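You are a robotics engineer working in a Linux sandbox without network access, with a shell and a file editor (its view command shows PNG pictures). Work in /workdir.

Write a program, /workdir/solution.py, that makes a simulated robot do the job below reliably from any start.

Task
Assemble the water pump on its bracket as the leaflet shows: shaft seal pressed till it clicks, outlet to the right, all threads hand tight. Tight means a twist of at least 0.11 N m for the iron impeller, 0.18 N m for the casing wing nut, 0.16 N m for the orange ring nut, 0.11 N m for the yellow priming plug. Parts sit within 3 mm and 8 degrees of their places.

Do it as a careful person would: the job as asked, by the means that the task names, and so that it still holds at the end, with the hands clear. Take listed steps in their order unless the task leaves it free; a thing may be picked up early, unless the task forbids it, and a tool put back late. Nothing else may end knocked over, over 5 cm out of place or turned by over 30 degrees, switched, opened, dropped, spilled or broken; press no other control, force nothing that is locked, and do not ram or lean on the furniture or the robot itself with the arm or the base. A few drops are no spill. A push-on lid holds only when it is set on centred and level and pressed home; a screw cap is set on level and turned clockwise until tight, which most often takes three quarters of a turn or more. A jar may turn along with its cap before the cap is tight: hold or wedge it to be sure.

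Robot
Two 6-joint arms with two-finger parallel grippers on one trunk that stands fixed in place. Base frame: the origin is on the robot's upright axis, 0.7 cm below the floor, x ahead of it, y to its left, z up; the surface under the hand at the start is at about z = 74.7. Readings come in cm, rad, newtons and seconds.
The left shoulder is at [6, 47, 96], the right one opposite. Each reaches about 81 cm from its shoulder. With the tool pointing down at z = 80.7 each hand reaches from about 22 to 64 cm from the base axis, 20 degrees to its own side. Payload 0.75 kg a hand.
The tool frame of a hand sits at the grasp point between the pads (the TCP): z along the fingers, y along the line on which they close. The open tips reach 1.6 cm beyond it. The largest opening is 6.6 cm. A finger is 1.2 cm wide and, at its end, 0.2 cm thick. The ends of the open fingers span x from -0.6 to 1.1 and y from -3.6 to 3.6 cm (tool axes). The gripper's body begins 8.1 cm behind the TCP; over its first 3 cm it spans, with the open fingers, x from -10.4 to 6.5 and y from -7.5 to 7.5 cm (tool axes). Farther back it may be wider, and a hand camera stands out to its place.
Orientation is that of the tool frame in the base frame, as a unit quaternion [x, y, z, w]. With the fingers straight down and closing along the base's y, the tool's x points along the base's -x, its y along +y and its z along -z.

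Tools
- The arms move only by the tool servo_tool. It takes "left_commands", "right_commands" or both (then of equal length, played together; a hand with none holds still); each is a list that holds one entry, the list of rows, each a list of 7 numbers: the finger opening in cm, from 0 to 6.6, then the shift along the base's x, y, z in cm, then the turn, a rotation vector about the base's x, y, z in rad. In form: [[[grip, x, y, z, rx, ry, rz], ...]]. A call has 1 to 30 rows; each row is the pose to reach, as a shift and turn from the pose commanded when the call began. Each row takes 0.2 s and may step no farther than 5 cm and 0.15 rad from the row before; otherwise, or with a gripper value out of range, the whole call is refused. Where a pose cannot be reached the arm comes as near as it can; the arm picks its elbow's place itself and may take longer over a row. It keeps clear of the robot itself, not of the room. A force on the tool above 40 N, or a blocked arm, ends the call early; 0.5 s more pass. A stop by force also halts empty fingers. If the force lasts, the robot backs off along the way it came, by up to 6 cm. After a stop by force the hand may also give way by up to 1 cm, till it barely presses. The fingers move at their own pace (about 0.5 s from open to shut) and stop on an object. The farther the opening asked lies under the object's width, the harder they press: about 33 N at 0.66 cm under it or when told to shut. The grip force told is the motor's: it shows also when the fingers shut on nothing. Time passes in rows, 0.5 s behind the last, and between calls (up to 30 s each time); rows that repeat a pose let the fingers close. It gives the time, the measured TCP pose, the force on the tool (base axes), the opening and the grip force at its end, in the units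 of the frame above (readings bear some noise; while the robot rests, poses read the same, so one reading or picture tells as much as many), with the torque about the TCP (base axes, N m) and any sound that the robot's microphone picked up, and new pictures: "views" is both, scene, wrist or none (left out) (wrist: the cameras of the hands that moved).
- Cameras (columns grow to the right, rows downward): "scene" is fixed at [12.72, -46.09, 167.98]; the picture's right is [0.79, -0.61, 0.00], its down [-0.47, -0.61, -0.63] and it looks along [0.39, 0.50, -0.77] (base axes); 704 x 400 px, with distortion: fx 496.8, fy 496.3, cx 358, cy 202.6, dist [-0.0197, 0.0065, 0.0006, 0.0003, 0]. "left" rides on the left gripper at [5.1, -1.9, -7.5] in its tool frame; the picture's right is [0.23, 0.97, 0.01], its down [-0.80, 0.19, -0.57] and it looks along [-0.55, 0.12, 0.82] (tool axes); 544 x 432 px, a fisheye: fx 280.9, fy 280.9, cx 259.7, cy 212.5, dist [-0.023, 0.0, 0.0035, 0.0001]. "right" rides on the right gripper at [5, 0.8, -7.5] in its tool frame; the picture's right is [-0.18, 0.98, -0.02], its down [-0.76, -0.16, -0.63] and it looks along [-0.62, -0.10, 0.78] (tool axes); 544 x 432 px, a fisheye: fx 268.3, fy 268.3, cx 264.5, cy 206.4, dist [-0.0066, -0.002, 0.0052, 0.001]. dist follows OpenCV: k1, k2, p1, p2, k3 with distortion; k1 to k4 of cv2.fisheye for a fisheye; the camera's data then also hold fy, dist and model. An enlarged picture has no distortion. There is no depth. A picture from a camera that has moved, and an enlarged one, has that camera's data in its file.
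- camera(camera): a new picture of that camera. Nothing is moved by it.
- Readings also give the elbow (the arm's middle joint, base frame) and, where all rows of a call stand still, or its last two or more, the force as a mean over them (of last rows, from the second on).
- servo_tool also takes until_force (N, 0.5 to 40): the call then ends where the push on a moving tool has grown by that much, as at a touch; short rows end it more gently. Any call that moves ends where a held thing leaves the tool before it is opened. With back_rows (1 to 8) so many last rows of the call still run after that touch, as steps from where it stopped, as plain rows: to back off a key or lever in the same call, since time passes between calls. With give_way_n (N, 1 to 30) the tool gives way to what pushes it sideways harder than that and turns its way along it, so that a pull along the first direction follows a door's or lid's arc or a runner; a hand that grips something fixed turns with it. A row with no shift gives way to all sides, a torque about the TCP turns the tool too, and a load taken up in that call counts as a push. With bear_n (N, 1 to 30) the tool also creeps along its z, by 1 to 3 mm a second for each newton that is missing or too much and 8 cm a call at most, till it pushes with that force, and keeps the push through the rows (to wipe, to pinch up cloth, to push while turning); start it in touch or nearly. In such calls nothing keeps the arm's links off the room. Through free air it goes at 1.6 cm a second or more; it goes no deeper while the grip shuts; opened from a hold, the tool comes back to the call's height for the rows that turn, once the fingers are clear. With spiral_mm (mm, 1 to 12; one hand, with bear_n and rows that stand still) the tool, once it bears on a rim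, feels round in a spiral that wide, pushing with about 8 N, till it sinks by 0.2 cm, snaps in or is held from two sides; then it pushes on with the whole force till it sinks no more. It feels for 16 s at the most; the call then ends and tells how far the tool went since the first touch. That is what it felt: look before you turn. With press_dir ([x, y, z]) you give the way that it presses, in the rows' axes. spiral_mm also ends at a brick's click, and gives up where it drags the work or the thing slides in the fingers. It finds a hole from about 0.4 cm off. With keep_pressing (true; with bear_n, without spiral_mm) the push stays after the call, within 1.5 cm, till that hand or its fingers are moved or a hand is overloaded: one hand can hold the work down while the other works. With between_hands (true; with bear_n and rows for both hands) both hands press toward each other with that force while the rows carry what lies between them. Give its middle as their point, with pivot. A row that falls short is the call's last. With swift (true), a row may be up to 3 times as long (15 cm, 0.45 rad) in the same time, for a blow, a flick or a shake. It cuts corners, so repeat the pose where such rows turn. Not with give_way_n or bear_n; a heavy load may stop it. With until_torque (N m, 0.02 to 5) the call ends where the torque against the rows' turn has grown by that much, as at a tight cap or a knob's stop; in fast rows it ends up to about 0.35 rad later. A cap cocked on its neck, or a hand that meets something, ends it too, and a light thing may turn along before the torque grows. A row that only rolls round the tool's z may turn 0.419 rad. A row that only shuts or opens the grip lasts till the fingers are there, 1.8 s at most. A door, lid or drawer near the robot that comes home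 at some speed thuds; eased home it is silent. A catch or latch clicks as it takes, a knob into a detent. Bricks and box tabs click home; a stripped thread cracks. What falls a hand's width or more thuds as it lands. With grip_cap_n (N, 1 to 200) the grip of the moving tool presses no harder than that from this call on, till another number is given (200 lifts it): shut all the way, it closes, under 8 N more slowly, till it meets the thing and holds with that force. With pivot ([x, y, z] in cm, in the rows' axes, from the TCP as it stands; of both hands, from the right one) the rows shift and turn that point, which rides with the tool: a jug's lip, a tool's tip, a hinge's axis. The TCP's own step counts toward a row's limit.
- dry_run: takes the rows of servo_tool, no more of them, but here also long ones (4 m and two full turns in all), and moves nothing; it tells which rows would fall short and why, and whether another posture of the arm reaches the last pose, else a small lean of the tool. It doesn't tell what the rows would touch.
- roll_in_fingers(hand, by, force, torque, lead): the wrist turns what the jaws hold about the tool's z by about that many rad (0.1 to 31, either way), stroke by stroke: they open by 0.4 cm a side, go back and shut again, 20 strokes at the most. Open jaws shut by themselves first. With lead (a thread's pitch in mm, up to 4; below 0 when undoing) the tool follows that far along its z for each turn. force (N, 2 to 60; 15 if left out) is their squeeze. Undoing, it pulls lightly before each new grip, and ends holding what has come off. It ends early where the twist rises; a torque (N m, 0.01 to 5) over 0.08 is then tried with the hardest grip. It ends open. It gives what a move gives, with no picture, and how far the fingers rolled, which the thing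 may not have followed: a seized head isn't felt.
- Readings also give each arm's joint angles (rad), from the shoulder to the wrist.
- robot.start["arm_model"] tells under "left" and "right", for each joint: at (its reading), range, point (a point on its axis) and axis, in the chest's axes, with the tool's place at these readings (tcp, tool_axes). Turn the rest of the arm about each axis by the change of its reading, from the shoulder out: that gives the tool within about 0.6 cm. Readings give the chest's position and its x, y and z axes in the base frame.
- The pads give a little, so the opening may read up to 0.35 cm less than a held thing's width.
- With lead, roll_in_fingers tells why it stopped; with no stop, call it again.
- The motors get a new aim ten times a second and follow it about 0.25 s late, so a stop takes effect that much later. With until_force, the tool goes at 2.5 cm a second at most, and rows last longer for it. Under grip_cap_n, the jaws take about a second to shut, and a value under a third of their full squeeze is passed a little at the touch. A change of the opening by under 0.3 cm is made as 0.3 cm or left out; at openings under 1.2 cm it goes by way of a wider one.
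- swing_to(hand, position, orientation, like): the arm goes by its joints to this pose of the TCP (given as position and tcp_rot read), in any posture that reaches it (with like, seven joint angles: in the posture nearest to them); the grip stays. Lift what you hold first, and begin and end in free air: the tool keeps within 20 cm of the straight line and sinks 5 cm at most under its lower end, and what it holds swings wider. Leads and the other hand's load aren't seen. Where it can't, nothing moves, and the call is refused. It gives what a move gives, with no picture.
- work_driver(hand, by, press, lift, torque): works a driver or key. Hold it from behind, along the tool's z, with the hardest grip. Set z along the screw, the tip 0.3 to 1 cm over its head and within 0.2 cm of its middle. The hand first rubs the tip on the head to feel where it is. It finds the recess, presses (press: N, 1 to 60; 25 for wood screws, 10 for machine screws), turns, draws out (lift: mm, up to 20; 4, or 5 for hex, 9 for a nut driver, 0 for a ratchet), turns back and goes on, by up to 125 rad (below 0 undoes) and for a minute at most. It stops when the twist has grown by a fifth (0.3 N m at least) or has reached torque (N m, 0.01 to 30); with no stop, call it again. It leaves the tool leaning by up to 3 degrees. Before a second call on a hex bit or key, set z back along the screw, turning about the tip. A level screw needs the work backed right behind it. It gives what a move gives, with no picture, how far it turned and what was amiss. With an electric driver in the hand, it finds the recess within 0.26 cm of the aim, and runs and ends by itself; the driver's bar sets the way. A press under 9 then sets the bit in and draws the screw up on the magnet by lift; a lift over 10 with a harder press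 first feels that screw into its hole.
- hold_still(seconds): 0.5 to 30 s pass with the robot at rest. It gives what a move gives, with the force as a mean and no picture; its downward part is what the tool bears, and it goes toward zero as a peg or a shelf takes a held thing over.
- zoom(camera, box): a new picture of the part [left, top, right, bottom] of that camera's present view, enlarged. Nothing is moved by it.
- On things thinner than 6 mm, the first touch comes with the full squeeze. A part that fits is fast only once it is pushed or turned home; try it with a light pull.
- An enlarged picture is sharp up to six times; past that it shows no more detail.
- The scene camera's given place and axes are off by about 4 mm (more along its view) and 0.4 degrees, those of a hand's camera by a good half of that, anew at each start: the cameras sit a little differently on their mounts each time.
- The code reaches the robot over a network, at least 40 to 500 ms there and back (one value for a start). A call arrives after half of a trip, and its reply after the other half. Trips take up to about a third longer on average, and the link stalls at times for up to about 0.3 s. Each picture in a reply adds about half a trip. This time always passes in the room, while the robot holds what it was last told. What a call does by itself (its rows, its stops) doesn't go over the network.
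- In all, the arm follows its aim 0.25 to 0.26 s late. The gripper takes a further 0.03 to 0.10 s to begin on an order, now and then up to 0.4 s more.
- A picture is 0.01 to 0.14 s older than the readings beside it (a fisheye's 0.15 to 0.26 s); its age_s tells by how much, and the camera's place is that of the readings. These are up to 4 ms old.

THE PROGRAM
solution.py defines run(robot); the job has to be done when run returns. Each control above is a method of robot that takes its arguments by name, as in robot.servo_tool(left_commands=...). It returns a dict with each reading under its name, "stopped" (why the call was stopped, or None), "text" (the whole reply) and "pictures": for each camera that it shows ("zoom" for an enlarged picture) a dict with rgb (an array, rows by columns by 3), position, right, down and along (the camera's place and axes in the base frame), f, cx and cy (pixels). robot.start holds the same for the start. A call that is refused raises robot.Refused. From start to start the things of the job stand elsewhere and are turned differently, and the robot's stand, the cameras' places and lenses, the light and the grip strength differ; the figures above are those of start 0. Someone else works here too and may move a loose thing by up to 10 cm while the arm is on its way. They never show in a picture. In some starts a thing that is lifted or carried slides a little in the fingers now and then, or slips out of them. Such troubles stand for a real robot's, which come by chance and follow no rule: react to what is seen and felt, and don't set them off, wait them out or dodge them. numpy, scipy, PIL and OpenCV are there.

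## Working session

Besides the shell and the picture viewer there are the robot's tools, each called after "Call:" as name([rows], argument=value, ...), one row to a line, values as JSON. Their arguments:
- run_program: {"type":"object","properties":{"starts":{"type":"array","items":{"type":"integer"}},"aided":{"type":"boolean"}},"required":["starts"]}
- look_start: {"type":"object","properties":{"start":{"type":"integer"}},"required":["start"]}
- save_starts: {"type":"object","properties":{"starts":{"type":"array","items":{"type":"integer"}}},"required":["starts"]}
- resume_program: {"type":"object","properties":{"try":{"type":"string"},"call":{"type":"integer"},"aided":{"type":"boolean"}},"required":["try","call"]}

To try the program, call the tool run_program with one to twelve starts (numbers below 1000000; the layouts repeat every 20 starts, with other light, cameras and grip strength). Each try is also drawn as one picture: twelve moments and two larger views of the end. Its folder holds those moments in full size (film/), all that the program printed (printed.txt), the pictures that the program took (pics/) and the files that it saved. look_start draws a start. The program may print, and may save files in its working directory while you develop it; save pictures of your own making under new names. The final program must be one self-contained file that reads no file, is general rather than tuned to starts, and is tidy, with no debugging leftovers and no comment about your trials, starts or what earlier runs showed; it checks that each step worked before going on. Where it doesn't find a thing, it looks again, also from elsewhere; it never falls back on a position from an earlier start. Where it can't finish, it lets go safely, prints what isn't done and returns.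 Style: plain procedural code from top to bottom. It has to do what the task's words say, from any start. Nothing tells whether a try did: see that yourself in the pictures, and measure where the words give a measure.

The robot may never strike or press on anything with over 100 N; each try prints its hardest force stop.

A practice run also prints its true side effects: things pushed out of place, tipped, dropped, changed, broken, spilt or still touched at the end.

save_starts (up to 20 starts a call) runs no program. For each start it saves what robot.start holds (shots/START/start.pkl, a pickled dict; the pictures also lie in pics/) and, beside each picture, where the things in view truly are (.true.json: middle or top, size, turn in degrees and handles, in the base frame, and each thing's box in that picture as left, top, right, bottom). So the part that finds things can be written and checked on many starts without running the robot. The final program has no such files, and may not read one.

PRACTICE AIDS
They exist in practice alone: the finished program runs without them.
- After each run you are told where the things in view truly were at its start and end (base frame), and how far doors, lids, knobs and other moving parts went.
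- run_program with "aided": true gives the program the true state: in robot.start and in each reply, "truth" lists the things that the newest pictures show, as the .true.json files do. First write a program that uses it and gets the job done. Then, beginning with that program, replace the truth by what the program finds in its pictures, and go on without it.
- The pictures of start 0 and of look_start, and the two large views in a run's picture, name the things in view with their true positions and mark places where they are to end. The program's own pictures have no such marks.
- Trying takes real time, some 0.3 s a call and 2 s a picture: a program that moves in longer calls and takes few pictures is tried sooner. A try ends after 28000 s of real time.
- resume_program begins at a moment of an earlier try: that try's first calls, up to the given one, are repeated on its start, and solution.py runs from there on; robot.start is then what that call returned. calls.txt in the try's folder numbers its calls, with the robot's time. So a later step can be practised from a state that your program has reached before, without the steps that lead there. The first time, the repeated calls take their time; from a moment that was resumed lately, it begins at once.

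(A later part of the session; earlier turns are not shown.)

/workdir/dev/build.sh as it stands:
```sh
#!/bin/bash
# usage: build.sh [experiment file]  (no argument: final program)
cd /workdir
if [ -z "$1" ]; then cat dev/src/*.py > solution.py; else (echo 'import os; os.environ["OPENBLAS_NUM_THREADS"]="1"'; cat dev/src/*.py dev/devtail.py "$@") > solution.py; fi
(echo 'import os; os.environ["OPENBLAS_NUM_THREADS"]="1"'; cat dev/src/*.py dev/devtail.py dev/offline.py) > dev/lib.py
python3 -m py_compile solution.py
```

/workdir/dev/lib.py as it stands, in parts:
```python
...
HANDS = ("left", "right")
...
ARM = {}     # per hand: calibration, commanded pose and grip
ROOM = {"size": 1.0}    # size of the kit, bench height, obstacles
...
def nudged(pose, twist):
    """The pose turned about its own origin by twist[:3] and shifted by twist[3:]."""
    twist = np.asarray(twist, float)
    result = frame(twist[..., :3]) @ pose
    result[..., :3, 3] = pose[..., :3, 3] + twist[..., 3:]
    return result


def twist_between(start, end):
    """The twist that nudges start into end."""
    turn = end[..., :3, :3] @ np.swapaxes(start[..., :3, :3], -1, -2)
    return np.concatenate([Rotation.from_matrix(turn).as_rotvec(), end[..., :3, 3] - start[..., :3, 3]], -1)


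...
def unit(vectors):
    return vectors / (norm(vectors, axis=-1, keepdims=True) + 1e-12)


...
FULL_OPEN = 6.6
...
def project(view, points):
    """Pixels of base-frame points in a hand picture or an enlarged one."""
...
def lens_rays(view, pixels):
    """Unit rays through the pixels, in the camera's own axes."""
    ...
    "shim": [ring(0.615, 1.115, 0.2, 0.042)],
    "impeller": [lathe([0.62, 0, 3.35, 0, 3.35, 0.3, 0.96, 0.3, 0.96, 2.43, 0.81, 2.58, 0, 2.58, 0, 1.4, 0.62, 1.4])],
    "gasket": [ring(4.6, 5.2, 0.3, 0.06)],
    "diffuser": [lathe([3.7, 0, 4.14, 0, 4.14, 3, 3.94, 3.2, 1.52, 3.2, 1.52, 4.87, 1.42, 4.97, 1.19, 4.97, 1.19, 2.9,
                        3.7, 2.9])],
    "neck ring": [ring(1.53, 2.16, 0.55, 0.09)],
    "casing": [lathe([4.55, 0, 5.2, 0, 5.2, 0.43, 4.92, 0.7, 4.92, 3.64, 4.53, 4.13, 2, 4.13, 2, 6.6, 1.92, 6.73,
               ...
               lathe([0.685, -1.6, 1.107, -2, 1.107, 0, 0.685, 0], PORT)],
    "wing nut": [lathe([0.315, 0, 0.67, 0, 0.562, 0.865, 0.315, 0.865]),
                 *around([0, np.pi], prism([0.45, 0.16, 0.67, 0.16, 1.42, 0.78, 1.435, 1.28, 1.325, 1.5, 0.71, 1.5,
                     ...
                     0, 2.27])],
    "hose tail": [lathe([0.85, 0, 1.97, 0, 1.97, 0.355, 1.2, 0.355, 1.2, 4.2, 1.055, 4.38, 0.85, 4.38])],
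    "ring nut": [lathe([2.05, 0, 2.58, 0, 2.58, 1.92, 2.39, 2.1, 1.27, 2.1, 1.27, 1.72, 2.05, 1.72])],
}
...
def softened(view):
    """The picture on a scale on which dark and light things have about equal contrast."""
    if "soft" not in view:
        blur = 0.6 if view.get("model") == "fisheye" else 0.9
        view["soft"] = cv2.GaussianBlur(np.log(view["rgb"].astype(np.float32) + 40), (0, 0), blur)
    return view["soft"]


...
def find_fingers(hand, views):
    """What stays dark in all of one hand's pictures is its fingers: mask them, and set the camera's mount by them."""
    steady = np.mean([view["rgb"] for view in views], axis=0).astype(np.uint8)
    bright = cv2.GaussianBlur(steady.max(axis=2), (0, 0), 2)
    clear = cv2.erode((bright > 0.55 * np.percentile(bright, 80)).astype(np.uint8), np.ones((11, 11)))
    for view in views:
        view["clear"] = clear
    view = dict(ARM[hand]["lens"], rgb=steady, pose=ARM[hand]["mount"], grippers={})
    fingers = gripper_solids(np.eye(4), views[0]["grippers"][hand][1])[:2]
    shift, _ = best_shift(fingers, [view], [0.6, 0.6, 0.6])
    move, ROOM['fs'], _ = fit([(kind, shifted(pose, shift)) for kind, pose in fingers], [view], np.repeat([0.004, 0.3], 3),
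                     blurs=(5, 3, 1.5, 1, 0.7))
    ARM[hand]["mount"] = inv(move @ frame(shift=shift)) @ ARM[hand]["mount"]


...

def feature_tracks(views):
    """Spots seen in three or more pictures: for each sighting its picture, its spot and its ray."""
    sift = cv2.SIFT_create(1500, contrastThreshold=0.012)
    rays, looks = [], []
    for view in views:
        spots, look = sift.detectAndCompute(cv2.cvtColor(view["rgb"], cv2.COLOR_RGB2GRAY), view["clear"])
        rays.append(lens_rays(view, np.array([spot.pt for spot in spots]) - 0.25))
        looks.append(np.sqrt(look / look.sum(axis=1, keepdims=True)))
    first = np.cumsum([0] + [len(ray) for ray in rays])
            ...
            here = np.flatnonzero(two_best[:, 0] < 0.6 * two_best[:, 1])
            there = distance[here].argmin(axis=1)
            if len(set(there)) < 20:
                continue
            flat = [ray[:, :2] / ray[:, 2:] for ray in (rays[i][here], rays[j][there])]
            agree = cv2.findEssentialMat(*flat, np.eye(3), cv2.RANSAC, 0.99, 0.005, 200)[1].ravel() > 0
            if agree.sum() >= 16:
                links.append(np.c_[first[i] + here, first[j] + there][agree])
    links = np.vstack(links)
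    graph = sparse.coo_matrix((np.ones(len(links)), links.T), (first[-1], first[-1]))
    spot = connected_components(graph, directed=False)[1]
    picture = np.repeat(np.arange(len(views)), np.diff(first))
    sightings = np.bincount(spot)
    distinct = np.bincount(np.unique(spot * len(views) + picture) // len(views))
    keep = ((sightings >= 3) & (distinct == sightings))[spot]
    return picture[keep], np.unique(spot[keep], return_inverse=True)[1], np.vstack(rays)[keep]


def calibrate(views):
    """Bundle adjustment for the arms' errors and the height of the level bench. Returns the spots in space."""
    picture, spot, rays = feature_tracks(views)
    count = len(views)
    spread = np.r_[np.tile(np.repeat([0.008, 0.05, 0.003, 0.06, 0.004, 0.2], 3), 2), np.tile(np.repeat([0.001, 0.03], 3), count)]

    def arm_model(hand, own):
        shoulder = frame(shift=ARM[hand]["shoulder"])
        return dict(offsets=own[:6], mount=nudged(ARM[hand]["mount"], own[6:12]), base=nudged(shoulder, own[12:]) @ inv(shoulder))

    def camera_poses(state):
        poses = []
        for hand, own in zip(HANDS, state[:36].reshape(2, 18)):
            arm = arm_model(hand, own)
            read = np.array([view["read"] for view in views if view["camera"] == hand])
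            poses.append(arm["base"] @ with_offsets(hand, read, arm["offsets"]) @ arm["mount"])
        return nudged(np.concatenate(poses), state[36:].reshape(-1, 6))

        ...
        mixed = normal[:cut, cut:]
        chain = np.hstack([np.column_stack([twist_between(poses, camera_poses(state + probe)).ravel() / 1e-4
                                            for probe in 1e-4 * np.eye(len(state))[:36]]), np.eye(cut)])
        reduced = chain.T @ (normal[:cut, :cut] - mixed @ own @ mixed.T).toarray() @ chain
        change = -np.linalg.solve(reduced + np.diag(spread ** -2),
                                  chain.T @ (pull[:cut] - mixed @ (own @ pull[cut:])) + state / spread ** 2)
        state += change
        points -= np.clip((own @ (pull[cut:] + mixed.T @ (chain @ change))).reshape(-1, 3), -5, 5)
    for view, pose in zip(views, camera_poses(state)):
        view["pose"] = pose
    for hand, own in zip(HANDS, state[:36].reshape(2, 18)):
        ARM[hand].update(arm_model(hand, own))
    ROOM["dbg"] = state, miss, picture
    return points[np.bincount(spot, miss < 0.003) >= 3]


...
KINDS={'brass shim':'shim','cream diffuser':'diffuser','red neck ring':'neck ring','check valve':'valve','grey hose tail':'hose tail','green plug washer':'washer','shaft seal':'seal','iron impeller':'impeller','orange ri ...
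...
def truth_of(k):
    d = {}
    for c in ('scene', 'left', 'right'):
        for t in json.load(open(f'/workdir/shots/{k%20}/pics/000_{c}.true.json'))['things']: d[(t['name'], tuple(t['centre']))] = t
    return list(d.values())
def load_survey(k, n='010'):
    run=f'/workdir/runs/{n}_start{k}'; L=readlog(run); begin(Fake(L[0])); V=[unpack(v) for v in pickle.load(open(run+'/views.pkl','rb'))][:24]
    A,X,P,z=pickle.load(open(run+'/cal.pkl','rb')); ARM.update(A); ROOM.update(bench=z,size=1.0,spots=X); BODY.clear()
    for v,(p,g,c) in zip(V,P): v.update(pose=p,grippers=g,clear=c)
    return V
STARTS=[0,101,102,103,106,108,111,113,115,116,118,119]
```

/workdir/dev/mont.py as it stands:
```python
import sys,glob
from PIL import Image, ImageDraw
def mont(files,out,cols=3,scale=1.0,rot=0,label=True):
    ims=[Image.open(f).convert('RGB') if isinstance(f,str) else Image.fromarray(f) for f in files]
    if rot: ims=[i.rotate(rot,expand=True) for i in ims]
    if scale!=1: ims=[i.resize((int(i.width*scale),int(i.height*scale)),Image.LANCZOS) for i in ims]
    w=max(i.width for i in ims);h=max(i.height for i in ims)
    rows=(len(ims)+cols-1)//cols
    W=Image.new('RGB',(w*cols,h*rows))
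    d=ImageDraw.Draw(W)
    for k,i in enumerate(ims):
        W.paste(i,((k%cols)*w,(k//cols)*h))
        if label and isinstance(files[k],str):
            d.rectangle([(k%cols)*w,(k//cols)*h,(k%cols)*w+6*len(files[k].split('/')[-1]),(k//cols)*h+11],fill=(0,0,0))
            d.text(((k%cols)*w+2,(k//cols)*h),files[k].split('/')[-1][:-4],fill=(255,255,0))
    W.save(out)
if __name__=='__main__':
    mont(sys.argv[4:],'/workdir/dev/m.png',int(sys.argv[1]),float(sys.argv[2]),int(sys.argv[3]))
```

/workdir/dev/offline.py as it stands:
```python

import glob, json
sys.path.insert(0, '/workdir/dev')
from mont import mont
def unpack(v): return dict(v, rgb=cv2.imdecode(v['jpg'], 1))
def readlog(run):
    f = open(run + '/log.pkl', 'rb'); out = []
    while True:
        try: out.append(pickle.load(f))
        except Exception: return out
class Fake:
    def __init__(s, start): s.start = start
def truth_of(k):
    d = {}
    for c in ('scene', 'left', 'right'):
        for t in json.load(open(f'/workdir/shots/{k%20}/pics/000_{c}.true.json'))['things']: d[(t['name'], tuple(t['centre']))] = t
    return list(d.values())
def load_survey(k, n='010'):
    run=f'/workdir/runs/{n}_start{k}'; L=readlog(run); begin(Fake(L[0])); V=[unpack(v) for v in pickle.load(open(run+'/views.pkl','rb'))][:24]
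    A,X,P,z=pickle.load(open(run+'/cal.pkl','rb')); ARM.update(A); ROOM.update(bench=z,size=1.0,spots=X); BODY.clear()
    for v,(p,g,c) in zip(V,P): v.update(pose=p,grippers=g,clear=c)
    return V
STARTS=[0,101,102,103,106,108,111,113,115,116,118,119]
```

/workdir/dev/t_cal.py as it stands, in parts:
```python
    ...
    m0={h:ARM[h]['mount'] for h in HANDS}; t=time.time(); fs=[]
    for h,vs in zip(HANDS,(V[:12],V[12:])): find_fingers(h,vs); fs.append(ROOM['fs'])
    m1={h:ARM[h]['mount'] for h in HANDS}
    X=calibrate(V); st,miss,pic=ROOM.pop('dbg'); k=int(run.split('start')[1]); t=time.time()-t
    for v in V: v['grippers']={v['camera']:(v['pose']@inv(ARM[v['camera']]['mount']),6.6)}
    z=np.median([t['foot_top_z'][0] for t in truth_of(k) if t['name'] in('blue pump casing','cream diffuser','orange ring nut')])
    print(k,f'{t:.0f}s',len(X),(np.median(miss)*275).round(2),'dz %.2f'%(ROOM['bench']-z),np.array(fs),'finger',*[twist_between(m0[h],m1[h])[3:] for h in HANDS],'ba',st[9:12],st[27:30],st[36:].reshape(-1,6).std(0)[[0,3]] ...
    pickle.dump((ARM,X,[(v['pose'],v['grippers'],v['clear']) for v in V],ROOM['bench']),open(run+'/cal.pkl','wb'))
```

View /workdir/dev/m.png

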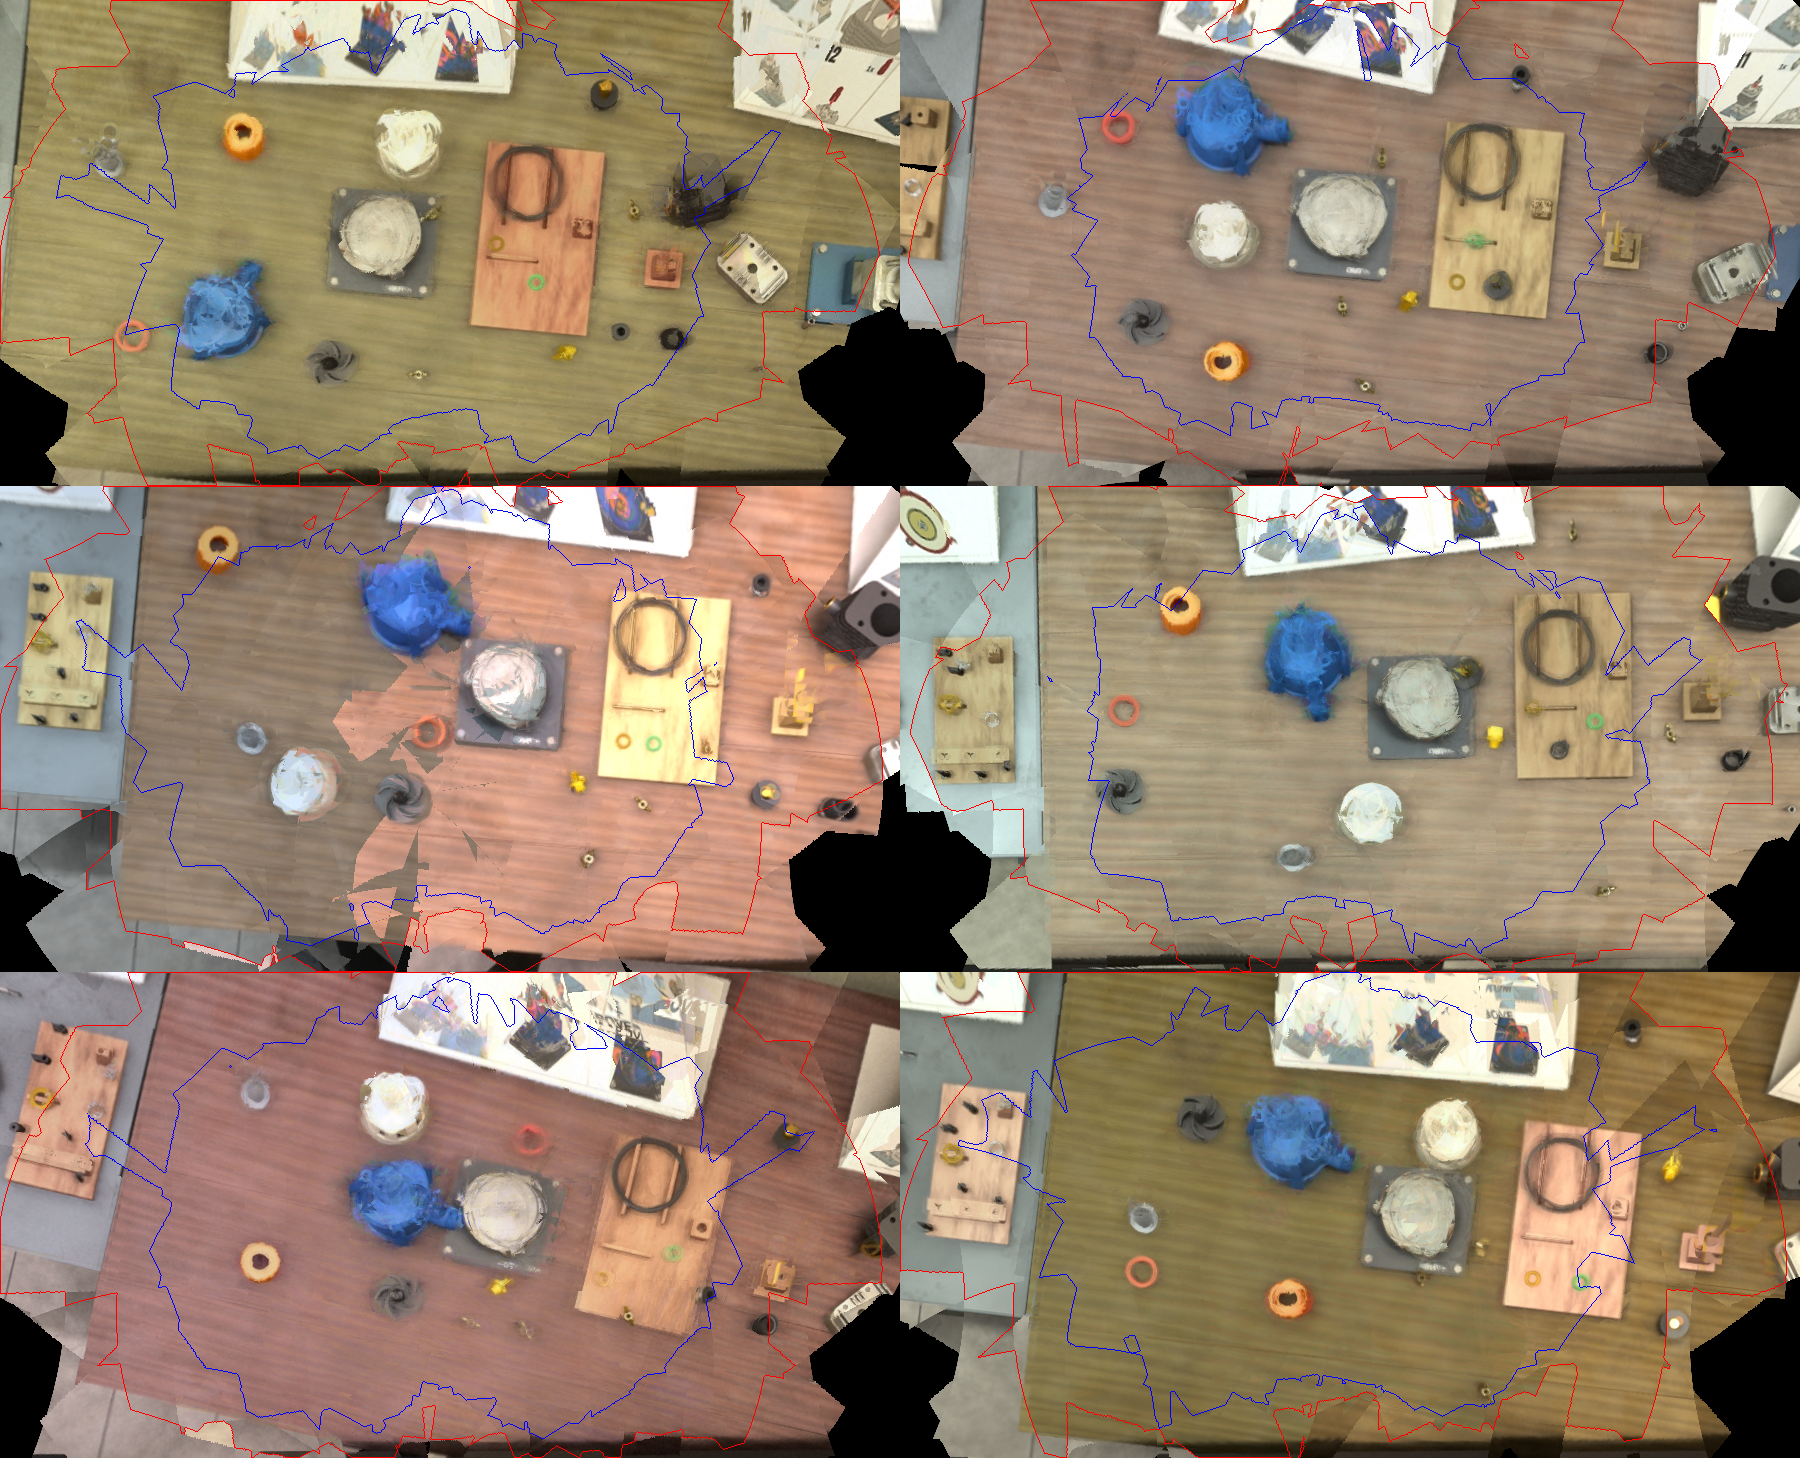

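```bash
cd /workdir/dev; python3 - <<'EOF'
p='/workdir/dev/src/30_calib.py'; s=open(p).read()
a=s.index('def feature_tracks'); b=s.index("    links = np.vstack(links)")
s=s[:a]+'''def features_of(view):
    spots, looks = cv2.SIFT_create(1500, contrastThreshold=0.008).detectAndCompute(
        cv2.cvtColor(view["rgb"], cv2.COLOR_RGB2GRAY), view["clear"])
    return lens_rays(view, np.array([spot.pt for spot in spots]) - 0.25), np.sqrt(looks / looks.sum(axis=1, keepdims=True))


def feature_tracks(views, features, guided):
    """Spots seen in three or more pictures: for each sighting its picture, its spot and its ray."""
    rays, looks = zip(*features)
    sights = [(ray @ view["pose"][:3, :3].T).astype(np.float32) for ray, view in zip(rays, views)]
    first = np.cumsum([0] + [len(ray) for ray in rays])
    links = []
    for i in range(len(views)):
        for j in range(i):
            slack = 0.2 if not guided else 0.006 if views[i]["camera"] == views[j]["camera"] else 0.025
            planes = unit(np.cross(sights[i], views[j]["pose"][:3, 3] - views[i]["pose"][:3, 3])).astype(np.float32)
            distance = np.where(abs(planes @ sights[j].T) < slack, 1 - looks[i] @ looks[j].T, np.float32(0.14))
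            there, best = distance.argmin(axis=1), distance.min(axis=1)
            distance[np.arange(len(there)), there] = 1
            here = np.flatnonzero(best < 0.55 * distance.min(axis=1))
            there = there[here]
            if not guided and len(set(there)) >= 20:
                flat = [ray[:, :2] / ray[:, 2:] for ray in (rays[i][here], rays[j][there])]
                agree = cv2.findEssentialMat(*flat, np.eye(3), cv2.RANSAC, 0.99, 0.005, 200)[1].ravel() > 0
                here, there = here[agree], there[agree]
            if len(set(there)) >= (6 if guided else 20):
                links.append(np.c_[first[i] + here, first[j] + there])
'''+s[b:]
s=s.replace("def calibrate(views):","def adjust_bundle(views, picture, spot, rays):").replace("    picture, spot, rays = feature_tracks(views)\n","")
s=s.replace('''nudged(ARM[hand]["mount"], own[6:12])''','''nudged(ARM[hand]["seen mount"], own[6:12])''').replace('''    ARM[hand]["mount"] = inv(move''','''    ARM[hand]["seen mount"] = inv(move''')
s=s.replace('''    for view, pose in zip(views, camera_poses(state)):
        view["pose"] = pose
''','').replace('''    ROOM["dbg"] = state''','''    for view, pose in zip(views, camera_poses(state)):
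        view.update(pose=pose, grippers={view["camera"]: (pose @ inv(ARM[view["camera"]]["mount"]), FULL_OPEN)})
    ROOM["dbg"] = state''')
s+='''

def calibrate(views):
    for hand in HANDS:
        find_fingers(hand, [view for view in views if view["camera"] == hand])
    features = [features_of(view) for view in views]
    for guided in (False, True):
        ROOM["spots"] = adjust_bundle(views, *feature_tracks(views, features, guided))
'''
open(p,'w').write(s)
p='t_cal.py'; s=open(p).read()
s=s.replace("    for h,vs in zip(HANDS,(V[:12],V[12:])): find_fingers(h,vs); fs.append(ROOM['fs'])\n","").replace("X=calibrate(V);","calibrate(V); X=ROOM['spots'];").replace(",np.array(fs),'finger',*[twist_between(m0[h],m1[h])[3:] for h in HANDS]",",(miss<.003).mean().round(2),(abs(X[:,2]-ROOM['bench'])<.2).sum()")
open(p,'w').write(s)
EOF
cat > src/35_find.py <<'EOF'


# ---------------------------------------------------------------- finding things on the bench

CELL = 0.15
MAP_X, MAP_Y = np.arange(18, 88, CELL), np.arange(-63, 60, CELL)


def seen_from_above(view):
    """The picture's edges laid onto the bench: two channels for their direction, their strength, and a weight."""
    if "above" not in view:
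        eye = view["pose"][:3, 3]
        ground = np.stack(np.broadcast_arrays(MAP_X[:, None], MAP_Y, ROOM["bench"]), -1)
        pixels = project(view, ground).astype(np.float32)
        flat = cv2.remap(softened(dict(view)), pixels, None, cv2.INTER_LINEAR, borderMode=cv2.BORDER_REPLICATE)
        dx, dy = cv2.Scharr(flat, -1, 0, 1) / 32, cv2.Scharr(flat, -1, 1, 0) / 32
        turn = np.dstack([np.sum(dx * dx - dy * dy, 2), 2 * np.sum(dx * dy, 2)])
        power = norm(turn, axis=2, keepdims=True)
        weight = cv2.remap(view["clear"], pixels, None, cv2.INTER_NEAREST) * np.clip(2.5 * unit(eye - ground)[..., 2] - 1.05, 0, 1)
        channels = np.dstack([(np.dstack([turn, power]) / (power + 0.05 ** 2) + [1, 1, 0]) * [127, 127, 254], 254 + 0 * power])
        view["above"] = np.round(channels * weight[..., None]).astype(np.uint8)
    return view["above"]


def edge_layer(views, height):
    """The edges on which the views agree at that height over the bench, and how many views see each cell."""
    total = np.zeros((len(MAP_X), len(MAP_Y), 4), np.uint16)
    for view in views:
        x, y, z = view["pose"][:3, 3] - [MAP_X[0], MAP_Y[0], ROOM["bench"]]
        share = height / z
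        if share < 0.7:
            warp = np.array([[1 - share, 0, share * y / CELL], [0, 1 - share, share * x / CELL]])
            total += cv2.warpAffine(seen_from_above(view), warp, (len(MAP_Y), len(MAP_X)))
    total = total.astype(np.float32) / 254
    return (2 * total[..., :2] - total[..., 3:]) / (total[..., 3:] + 0.3), total[..., 3]


def roundness(layer, radius, width=0.1):
    """For each cell, how well the layer's edges run round it at that radius."""
    reach = int((radius + 2.5 * width) / CELL) + 1
    x, y = np.mgrid[-reach:reach + 1, -reach:reach + 1] * CELL
    band = np.exp(-0.5 * ((np.hypot(x, y) - radius) / width) ** 2)
    angle = 2 * np.arctan2(y, x)
    return sum(cv2.filter2D(layer[..., channel], -1, band * wave(angle) / band.sum())
               for channel, wave in enumerate((np.cos, np.sin)))


def peaks_of(scores, count, apart):
    cells = np.argwhere((scores == ndimage.maximum_filter(scores, int(2 * apart / CELL) + 1)) & (scores > 0.01))
    return cells[np.argsort(-scores[tuple(cells.T)])[:count]]
EOF
./build.sh dev/e3.py; python3 t_cal.py 0 & python3 t_cal.py 1; wait
cat > t_det.py <<'EOF'
from lib import *
RINGS={'bracket':[(5.5,3.3),(4.2,3.5)],'seal':[(1.22,1.16),(.62,1.16)],'shim':[(1.115,.15),(.615,.15)],'impeller':[(3.35,.3),(.88,2.5)],'gasket':[(4.6,.2),(5.2,.2)],'diffuser':[(4.1,3.1),(1.19,4.97)],'neck ring':[(1.55,.45),(2.14,.45)],
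'casing':[(4.9,3.7),(1.58,6.73)],'wing nut':[(.315,.87),(.6,.8)],'washer':[(.68,.2),(1.1,.2)],'valve':[(1.98,1),(.75,2.2)],'hose tail':[(1.97,.3),(.85,4.38),(1.15,4.3)],'ring nut':[(2.55,2),(1.27,2.1)],'plug':[(1.2,1.1)]}
for k in STARTS:
    V=load_survey(k); t=time.time(); L=cache(lambda n:edge_layer(V,n*.25)[0].astype(np.float16)); line=[]
    for kind,rings in RINGS.items():
        feet=(0,) if kind=='bracket' else (1.7,) if kind=='gasket' else (0,.5,1,1.75) if kind in('shim','washer') else (0,.5,1)
        S=np.max([np.prod([np.maximum(roundness(L(round((f+z)/.25)).astype(np.float32),r,.3 if kind=='plug' else .07+.015*r),0) for r,z in rings],0)**(1/len(rings)) for f in feet],0)
        c=peaks_of(S,40,1.2); xy=np.c_[MAP_X[c[:,0]],MAP_Y[c[:,1]]]; sc=S[tuple(c.T)]
        if kind=='bracket': line.append(f'br{xy[0]} {sc[0]:.2f}/{sc[1]:.2f}'); continue
        r=[(lambda d:int(d.argmin()) if d.min()<1.8 else -1)(norm(xy-t_['centre'][:2],axis=1)-(2 if kind=='casing' else 0)) for t_ in truth_of(k) if KINDS.get(t_['name'])==kind]
        if sorted(r)!=list(range(len(r))): line.append(f'{kind}{r}')
    print(k,f'{time.time()-t:.0f}s',*line)
EOF
python3 t_det.py
```

```text
101 9s 814 0.24 dz 0.40 0.8 103 ba [-0.03 -0.   -0.01] [-0.01 -0.   -0.  ] [0.59 0.11]
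103 7s 754 0.23 dz 0.40 0.8 206 ba [-0.02  0.01  0.03] [0.01 0.02 0.02] [0.51 0.11]
108 7s 837 0.23 dz 0.11 0.8 116 ba [-0.   -0.01 -0.01] [-0.    0.01 -0.01] [0.65 0.14]
113 8s 751 0.25 dz 0.12 0.78 277 ba [ 0.02 -0.02 -0.03] [ 0.01  0.03 -0.04] [0.58 0.12]
116 8s 780 0.25 dz 0.29 0.78 247 ba [-0.    0.01 -0.03] [ 0.    0.03 -0.01] [0.5  0.07]
119 8s 910 0.22 dz 0.03 0.83 151 ba [-0.02 -0.01  0.03] [ 0.01 -0.01 -0.02] [0.48 0.11]
0 9s 910 0.23 dz 0.16 0.81 193 ba [ 0.01 -0.04 -0.01] [ 0.01  0.   -0.03] [0.52 0.1 ]
102 8s 933 0.24 dz 0.25 0.81 133 ba [ 0.01  0.01 -0.  ] [-0.02  0.02  0.02] [0.55 0.12]
106 8s 863 0.24 dz 0.16 0.79 242 ba [-0.   -0.01  0.01] [0.01 0.01 0.03] [0.49 0.08]
111 7s 826 0.23 dz 0.02 0.8 55 ba [-0.   -0.01  0.02] [-0.02 -0.01 -0.02] [0.51 0.1 ]
115 8s 786 0.23 dz 0.15 0.8 172 ba [ 0.   -0.01 -0.02] [0.01 0.01 0.01] [0.54 0.13]
118 7s 710 0.25 dz 0.38 0.77 76 ba [-0.   -0.01  0.02] [-0.    0.01  0.02] [0.44 0.09]
0 4s br[49.2   2.25] 0.58/0.37 shim[7] wing nut[2, 28, 8] washer[1] plug[9]
101 4s br[50.25  8.4 ] 0.62/0.36 shim[2] wing nut[15, 14, 17] plug[8]
102 4s br[51.15 -8.1 ] 0.62/0.33 seal[1] shim[2] wing nut[4, 5, 9] plug[5]
103 4s br[ 51.6  -18.75] 0.58/0.40 seal[1] shim[6] wing nut[17, 8, 14] plug[11]
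106 4s br[50.1  -6.75] 0.61/0.37 shim[1] wing nut[31, -1, 19] washer[2] plug[13]
108 4s br[52.95  0.15] 0.62/0.34 seal[1] casing[15] wing nut[19, 5, 2] washer[2] plug[8]
111 4s br[48.15  7.95] 0.58/0.39 seal[1] shim[3] impeller[2] wing nut[11, 16, 12] plug[-1]
113 4s br[55.2 -9.3] 0.60/0.39 shim[2] casing[21] wing nut[19, 7, 8] plug[9]
115 4s br[54.15  4.65] 0.56/0.36 seal[2] shim[3] wing nut[10, 5, 7] plug[8]
116 5s br[ 53.25 -10.8 ] 0.62/0.35 shim[2] wing nut[27, 21, 6] plug[8]
118 4s br[49.8 -8.4] 0.63/0.33 seal[4] shim[1] wing nut[6, 12, 3] plug[9]
119 4s br[ 49.5 -10.5] 0.63/0.38 seal[2] casing[35] wing nut[11, 6, 23] washer[1] plug[6]
```

```bash
cd /workdir; ls; ls dev dev/src; wc -l dev/src/*.py dev/*.py; cat dev/build.sh; cat dev/src/10_geometry.py
```

```text
__pycache__
dev
pics
runs
shots
solution.py
start0
dev:
__pycache__
ba.py
build.sh
cam.py
devtail.py
e1.py
e2.py
e3.py
fiterr.py
fiterr2.py
kin.py
lib.py
m.png
m2.png
m3.png
mont.py
offline.py
sfm.py
src
t_br.py
t_cal.py
t_cal2.py
t_det.py
t_f2.py
t_fing.py
t_hull.py
t_p1.py
t_p2.py
t_p3.py
t_p4.py
t_servo.py
t_servo2.py
t_st.py
tune.py

dev/src:
10_geometry.py
14_solids.py
15_shapes.py
20_motion.py
25_fit.py
30_calib.py
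35_find.py
   242 dev/src/10_geometry.py
   127 dev/src/14_solids.py
    51 dev/src/15_shapes.py
    42 dev/src/20_motion.py
   152 dev/src/25_fit.py
   161 dev/src/30_calib.py
    50 dev/src/35_find.py
    39 dev/ba.py
    24 dev/cam.py
    38 dev/devtail.py
     6 dev/e1.py
    49 dev/e2.py
    19 dev/e3.py
    30 dev/fiterr.py
    36 dev/fiterr2.py
    76 dev/kin.py
   887 dev/lib.py
    18 dev/mont.py
    23 dev/offline.py
    39 dev/sfm.py
    11 dev/t_br.py
    12 dev/t_cal.py
    30 dev/t_cal2.py
    13 dev/t_det.py
     8 dev/t_f2.py
     8 dev/t_fing.py
    20 dev/t_hull.py
    25 dev/t_p1.py
    18 dev/t_p2.py
    20 dev/t_p3.py
    10 dev/t_p4.py
    16 dev/t_servo.py
    13 dev/t_servo2.py
    11 dev/t_st.py
    50 dev/tune.py
  2374 total
#!/bin/bash
# usage: build.sh [experiment file]  (no argument: final program)
cd /workdir
if [ -z "$1" ]; then cat dev/src/*.py > solution.py; else (echo 'import os; os.environ["OPENBLAS_NUM_THREADS"]="1"'; cat dev/src/*.py dev/devtail.py "$@") > solution.py; fi
(echo 'import os; os.environ["OPENBLAS_NUM_THREADS"]="1"'; cat dev/src/*.py dev/devtail.py dev/offline.py) > dev/lib.py
python3 -m py_compile solution.py
"""Assemble the water pump on its bracket with two arms and their hand cameras.

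Lengths are in cm, angles in rad, and a pose is a 4 x 4 matrix in the base frame.
"""
from functools import cache, reduce

import cv2
import numpy as np
from numpy.linalg import inv, norm
from scipy import ndimage, sparse
from scipy.sparse.csgraph import connected_components
from scipy.spatial import ConvexHull
from scipy.spatial.transform import Rotation

cv2.setNumThreads(1)

HANDS = ("left", "right")
OTHER = {"left": "right", "right": "left"}
UP = np.array([0.0, 0.0, 1.0])

LINK = {}    # the robot and its latest readings
ARM = {}     # per hand: calibration, commanded pose and grip
ROOM = {"size": 1.0}    # size of the kit, bench height, obstacles
BODY = {}    # per thing: its kind, its pose and the hand that holds it


# ---------------------------------------------------------------- geometry

def frame(turn=(0, 0, 0), shift=(0, 0, 0)):
    """Pose(s) from rotation vector(s) and shift(s)."""
    turn, shift = np.broadcast_arrays(np.asarray(turn, float), np.asarray(shift, float))
    pose = np.zeros(turn.shape[:-1] + (4, 4))
    matrix = Rotation.from_rotvec(turn.reshape(-1, 3).copy()).as_matrix()
    pose[..., :3, :3] = matrix.reshape(turn.shape + (3,))
    pose[..., :3, 3] = shift
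    pose[..., 3, 3] = 1
    return pose


def spin(axis, angle):
    """Pose(s) turned about the x (0), y (1) or z (2) axis."""
    angle = np.asarray(angle, float)
    i, j = (axis + 1) % 3, (axis + 2) % 3
    pose = np.zeros(angle.shape + (4, 4)) + np.eye(4)
    pose[..., i, i] = pose[..., j, j] = np.cos(angle)
    pose[..., j, i] = np.sin(angle)
    pose[..., i, j] = -np.sin(angle)
    return pose


def shifted(pose, shift):
    return frame(shift=shift) @ pose


def nudged(pose, twist):
    """The pose turned about its own origin by twist[:3] and shifted by twist[3:]."""
    twist = np.asarray(twist, float)
    result = frame(twist[..., :3]) @ pose
    result[..., :3, 3] = pose[..., :3, 3] + twist[..., 3:]
    return result


def twist_between(start, end):
    """The twist that nudges start into end."""
    turn = end[..., :3, :3] @ np.swapaxes(start[..., :3, :3], -1, -2)
    return np.concatenate([Rotation.from_matrix(turn).as_rotvec(), end[..., :3, 3] - start[..., :3, 3]], -1)


def carry_points(pose, points):
    return np.asarray(points, float) @ np.swapaxes(pose[..., :3, :3], -1, -2) + (
        pose[:3, 3] if pose.ndim == 2 else pose[..., None, :3, 3])


def unit(vectors):
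    return vectors / (norm(vectors, axis=-1, keepdims=True) + 1e-12)


def wrapped(angle, period=2 * np.pi):
    return (angle + period / 2) % period - period / 2


def yaw_of(pose):
    return np.arctan2(pose[..., 1, 0], pose[..., 0, 0])


def tilt_of(pose):
    return np.arccos(np.clip(pose[..., 2, 2], -1, 1))


def combinations(*values):
    """Every combination of the values, as one flat array for each."""
    return [grid.ravel() for grid in np.meshgrid(*values, indexing="ij")]


# ---------------------------------------------------------------- arms

UPPER_ARM, FOREARM, TOOL_LENGTH, ELBOW_CRANK = 30.585, 30.0, 19.98, 0.196
FULL_OPEN = 6.6


def forward(hand, joints):
    """Tool pose(s) for six joint angles, counted alike for both arms."""
    waist, shoulder, elbow, twist, pitch, roll = np.moveaxis(np.asarray(joints, float), -1, 0)
    return (frame(shift=ARM[hand]["shoulder"]) @ spin(2, waist) @ spin(1, shoulder + ELBOW_CRANK)
            @ frame(shift=UP * UPPER_ARM) @ spin(1, elbow - ELBOW_CRANK) @ frame(shift=UP * FOREARM)
            @ spin(2, twist) @ spin(1, pitch) @ spin(2, roll) @ frame(shift=UP * TOOL_LENGTH))


def wrist_offset(hand, tool):
    return tool[..., :3, 3] - TOOL_LENGTH * tool[..., :3, 2] - ARM[hand]["shoulder"]


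def inverse(hand, tool):
    """Joint angles for tool pose(s); the arm is stretched where the pose is too far."""
    wrist = wrist_offset(hand, tool)
    cosine = (np.sum(wrist ** 2, -1) - UPPER_ARM ** 2 - FOREARM ** 2) / (2 * UPPER_ARM * FOREARM)
    bend = np.arccos(np.clip(cosine, -1, 1))
    waist = np.arctan2(wrist[..., 1], wrist[..., 0])
    lift = (np.arctan2(norm(wrist[..., :2], axis=-1), wrist[..., 2])
            - np.arctan2(FOREARM * np.sin(bend), UPPER_ARM + FOREARM * np.cos(bend)))
    rest = spin(1, -lift - bend) @ spin(2, -waist) @ tool
    return np.stack([waist, lift - ELBOW_CRANK, bend + ELBOW_CRANK,
                     np.arctan2(rest[..., 1, 2], rest[..., 0, 2]), tilt_of(rest),
                     np.arctan2(rest[..., 2, 1], -rest[..., 2, 0])], -1)


def heading(hand, point):
    """Direction from the shoulder to the point(s), seen from above."""
    offset = np.asarray(point)[..., :2] - ARM[hand]["shoulder"][:2]
    return np.arctan2(offset[..., 1], offset[..., 0])


def leaning(point, direction, lean, roll=0.0):
    """Tool pose(s) at the point with the fingers leaning from straight down toward the direction."""
    return frame(shift=point) @ spin(2, direction) @ spin(1, np.pi - np.asarray(lean)) @ spin(2, roll)


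def command(name, **arguments):
    reply = getattr(LINK["robot"], name)(**arguments)
    if "left_position" in reply:
        LINK["readings"] = reply
    return reply


def read_pose(hand):
    """The tool pose as the motors tell it."""
    readings = LINK["readings"]
    return frame(Rotation.from_quat(readings[hand + "_tcp_rot"]).as_rotvec(), readings[hand + "_position"])


def gap_of(hand):
    return LINK["readings"][hand + "_finger_gap"]


def with_offsets(hand, pose, offsets):
    joints = inverse(hand, pose)
    return forward(hand, joints + offsets) @ inv(forward(hand, joints)) @ pose


def tool_pose(hand):
    """Where the tool truly is."""
    return ARM[hand]["base"] @ with_offsets(hand, read_pose(hand), ARM[hand]["offsets"])


def as_read(hand, pose):
    """What the motors read when the tool truly is at the pose(s)."""
    return with_offsets(hand, inv(ARM[hand]["base"]) @ pose, -ARM[hand]["offsets"])


def begin(robot):
    start = robot.start
    LINK.update(robot=robot, readings=start)
    for hand in HANDS:
        lens = {key: value for key, value in start["pictures"][hand].items() if key != "rgb"}
        ARM[hand] = dict(shoulder=np.add(start["chest position"], start["arm_model"][hand]["point"][1]),
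                         offsets=np.zeros(6), base=np.eye(4), slack=np.zeros(6), grip=FULL_OPEN, lens=lens,
                         size=start["pictures"][hand]["rgb"].shape[1::-1],
                         mount=inv(read_pose(hand)) @ given_pose(lens))
        ARM[hand]["joints"] = inverse(hand, read_pose(hand))


# ---------------------------------------------------------------- cameras

def given_pose(picture):
    axes = np.column_stack([picture["right"], picture["down"], picture["along"]])
    return frame(Rotation.from_matrix(axes).as_rotvec(), picture["position"])


def fisheye_gain(view, angle):
    return 1 + sum(k * angle ** (2 * n + 2) for n, k in enumerate(view["dist"]))


def project(view, points):
    """Pixels of base-frame points in a hand picture or an enlarged one."""
    local = carry_points(inv(view["pose"]), points)
    if view.get("model") == "fisheye":
        radius = norm(local[..., :2], axis=-1, keepdims=True) + 1e-9
        angle = np.arctan2(radius, local[..., 2:])
        flat = local[..., :2] / radius * angle * fisheye_gain(view, np.minimum(angle, 1.3))
    else:
        flat = local[..., :2] / np.maximum(local[..., 2:], 1e-3)
    return flat * [view["f"], view.get("fy", view["f"])] + [view["cx"], view["cy"]]


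def lens_rays(view, pixels):
    """Unit rays through the pixels, in the camera's own axes."""
    flat = (np.asarray(pixels, float) - [view["cx"], view["cy"]]) / [view["f"], view.get("fy", view["f"])]
    radius = norm(flat, axis=-1, keepdims=True) + 1e-9
    angle = np.arctan(radius)
    if view.get("model") == "fisheye":
        for _ in range(6):
            angle = radius / fisheye_gain(view, angle)
    return np.concatenate([flat / radius * np.sin(angle), np.cos(angle)], -1)


def camera_now(hand):
    return dict(ARM[hand]["lens"], pose=tool_pose(hand) @ ARM[hand]["mount"])


def as_view(camera, picture):
    """A picture with its camera's true pose and the state of both grippers."""
    view = dict(picture, camera=camera, grippers={hand: (tool_pose(hand), gap_of(hand)) for hand in HANDS})
    if camera in HANDS:
        view.update(pose=camera_now(camera)["pose"], read=read_pose(camera))
    else:
        view.update(pose=given_pose(picture))
    return view


def snapshot(hand):
    return as_view(hand, command("camera", camera=hand)["pictures"][hand])


def close_up(hand, points, margin=0.5):
    """An enlarged picture that holds the points and a margin around them."""
    spots = np.reshape(points, (-1, 1, 3)) + margin * np.vstack([np.eye(3), -np.eye(3)])
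    size = np.array(ARM[hand]["size"])
    pixels = np.clip(project(camera_now(hand), spots.reshape(-1, 3)), 0, size)
    half = np.clip(np.ptp(pixels, axis=0).max() / 2, 40, size.min() / 2)
    middle = np.clip((pixels.min(0) + pixels.max(0)) / 2, half, size - half)
    box = [int(value) for value in np.r_[middle - half, middle + half]]
    return as_view(hand, command("zoom", camera=hand, box=box)["pictures"]["zoom"])
```

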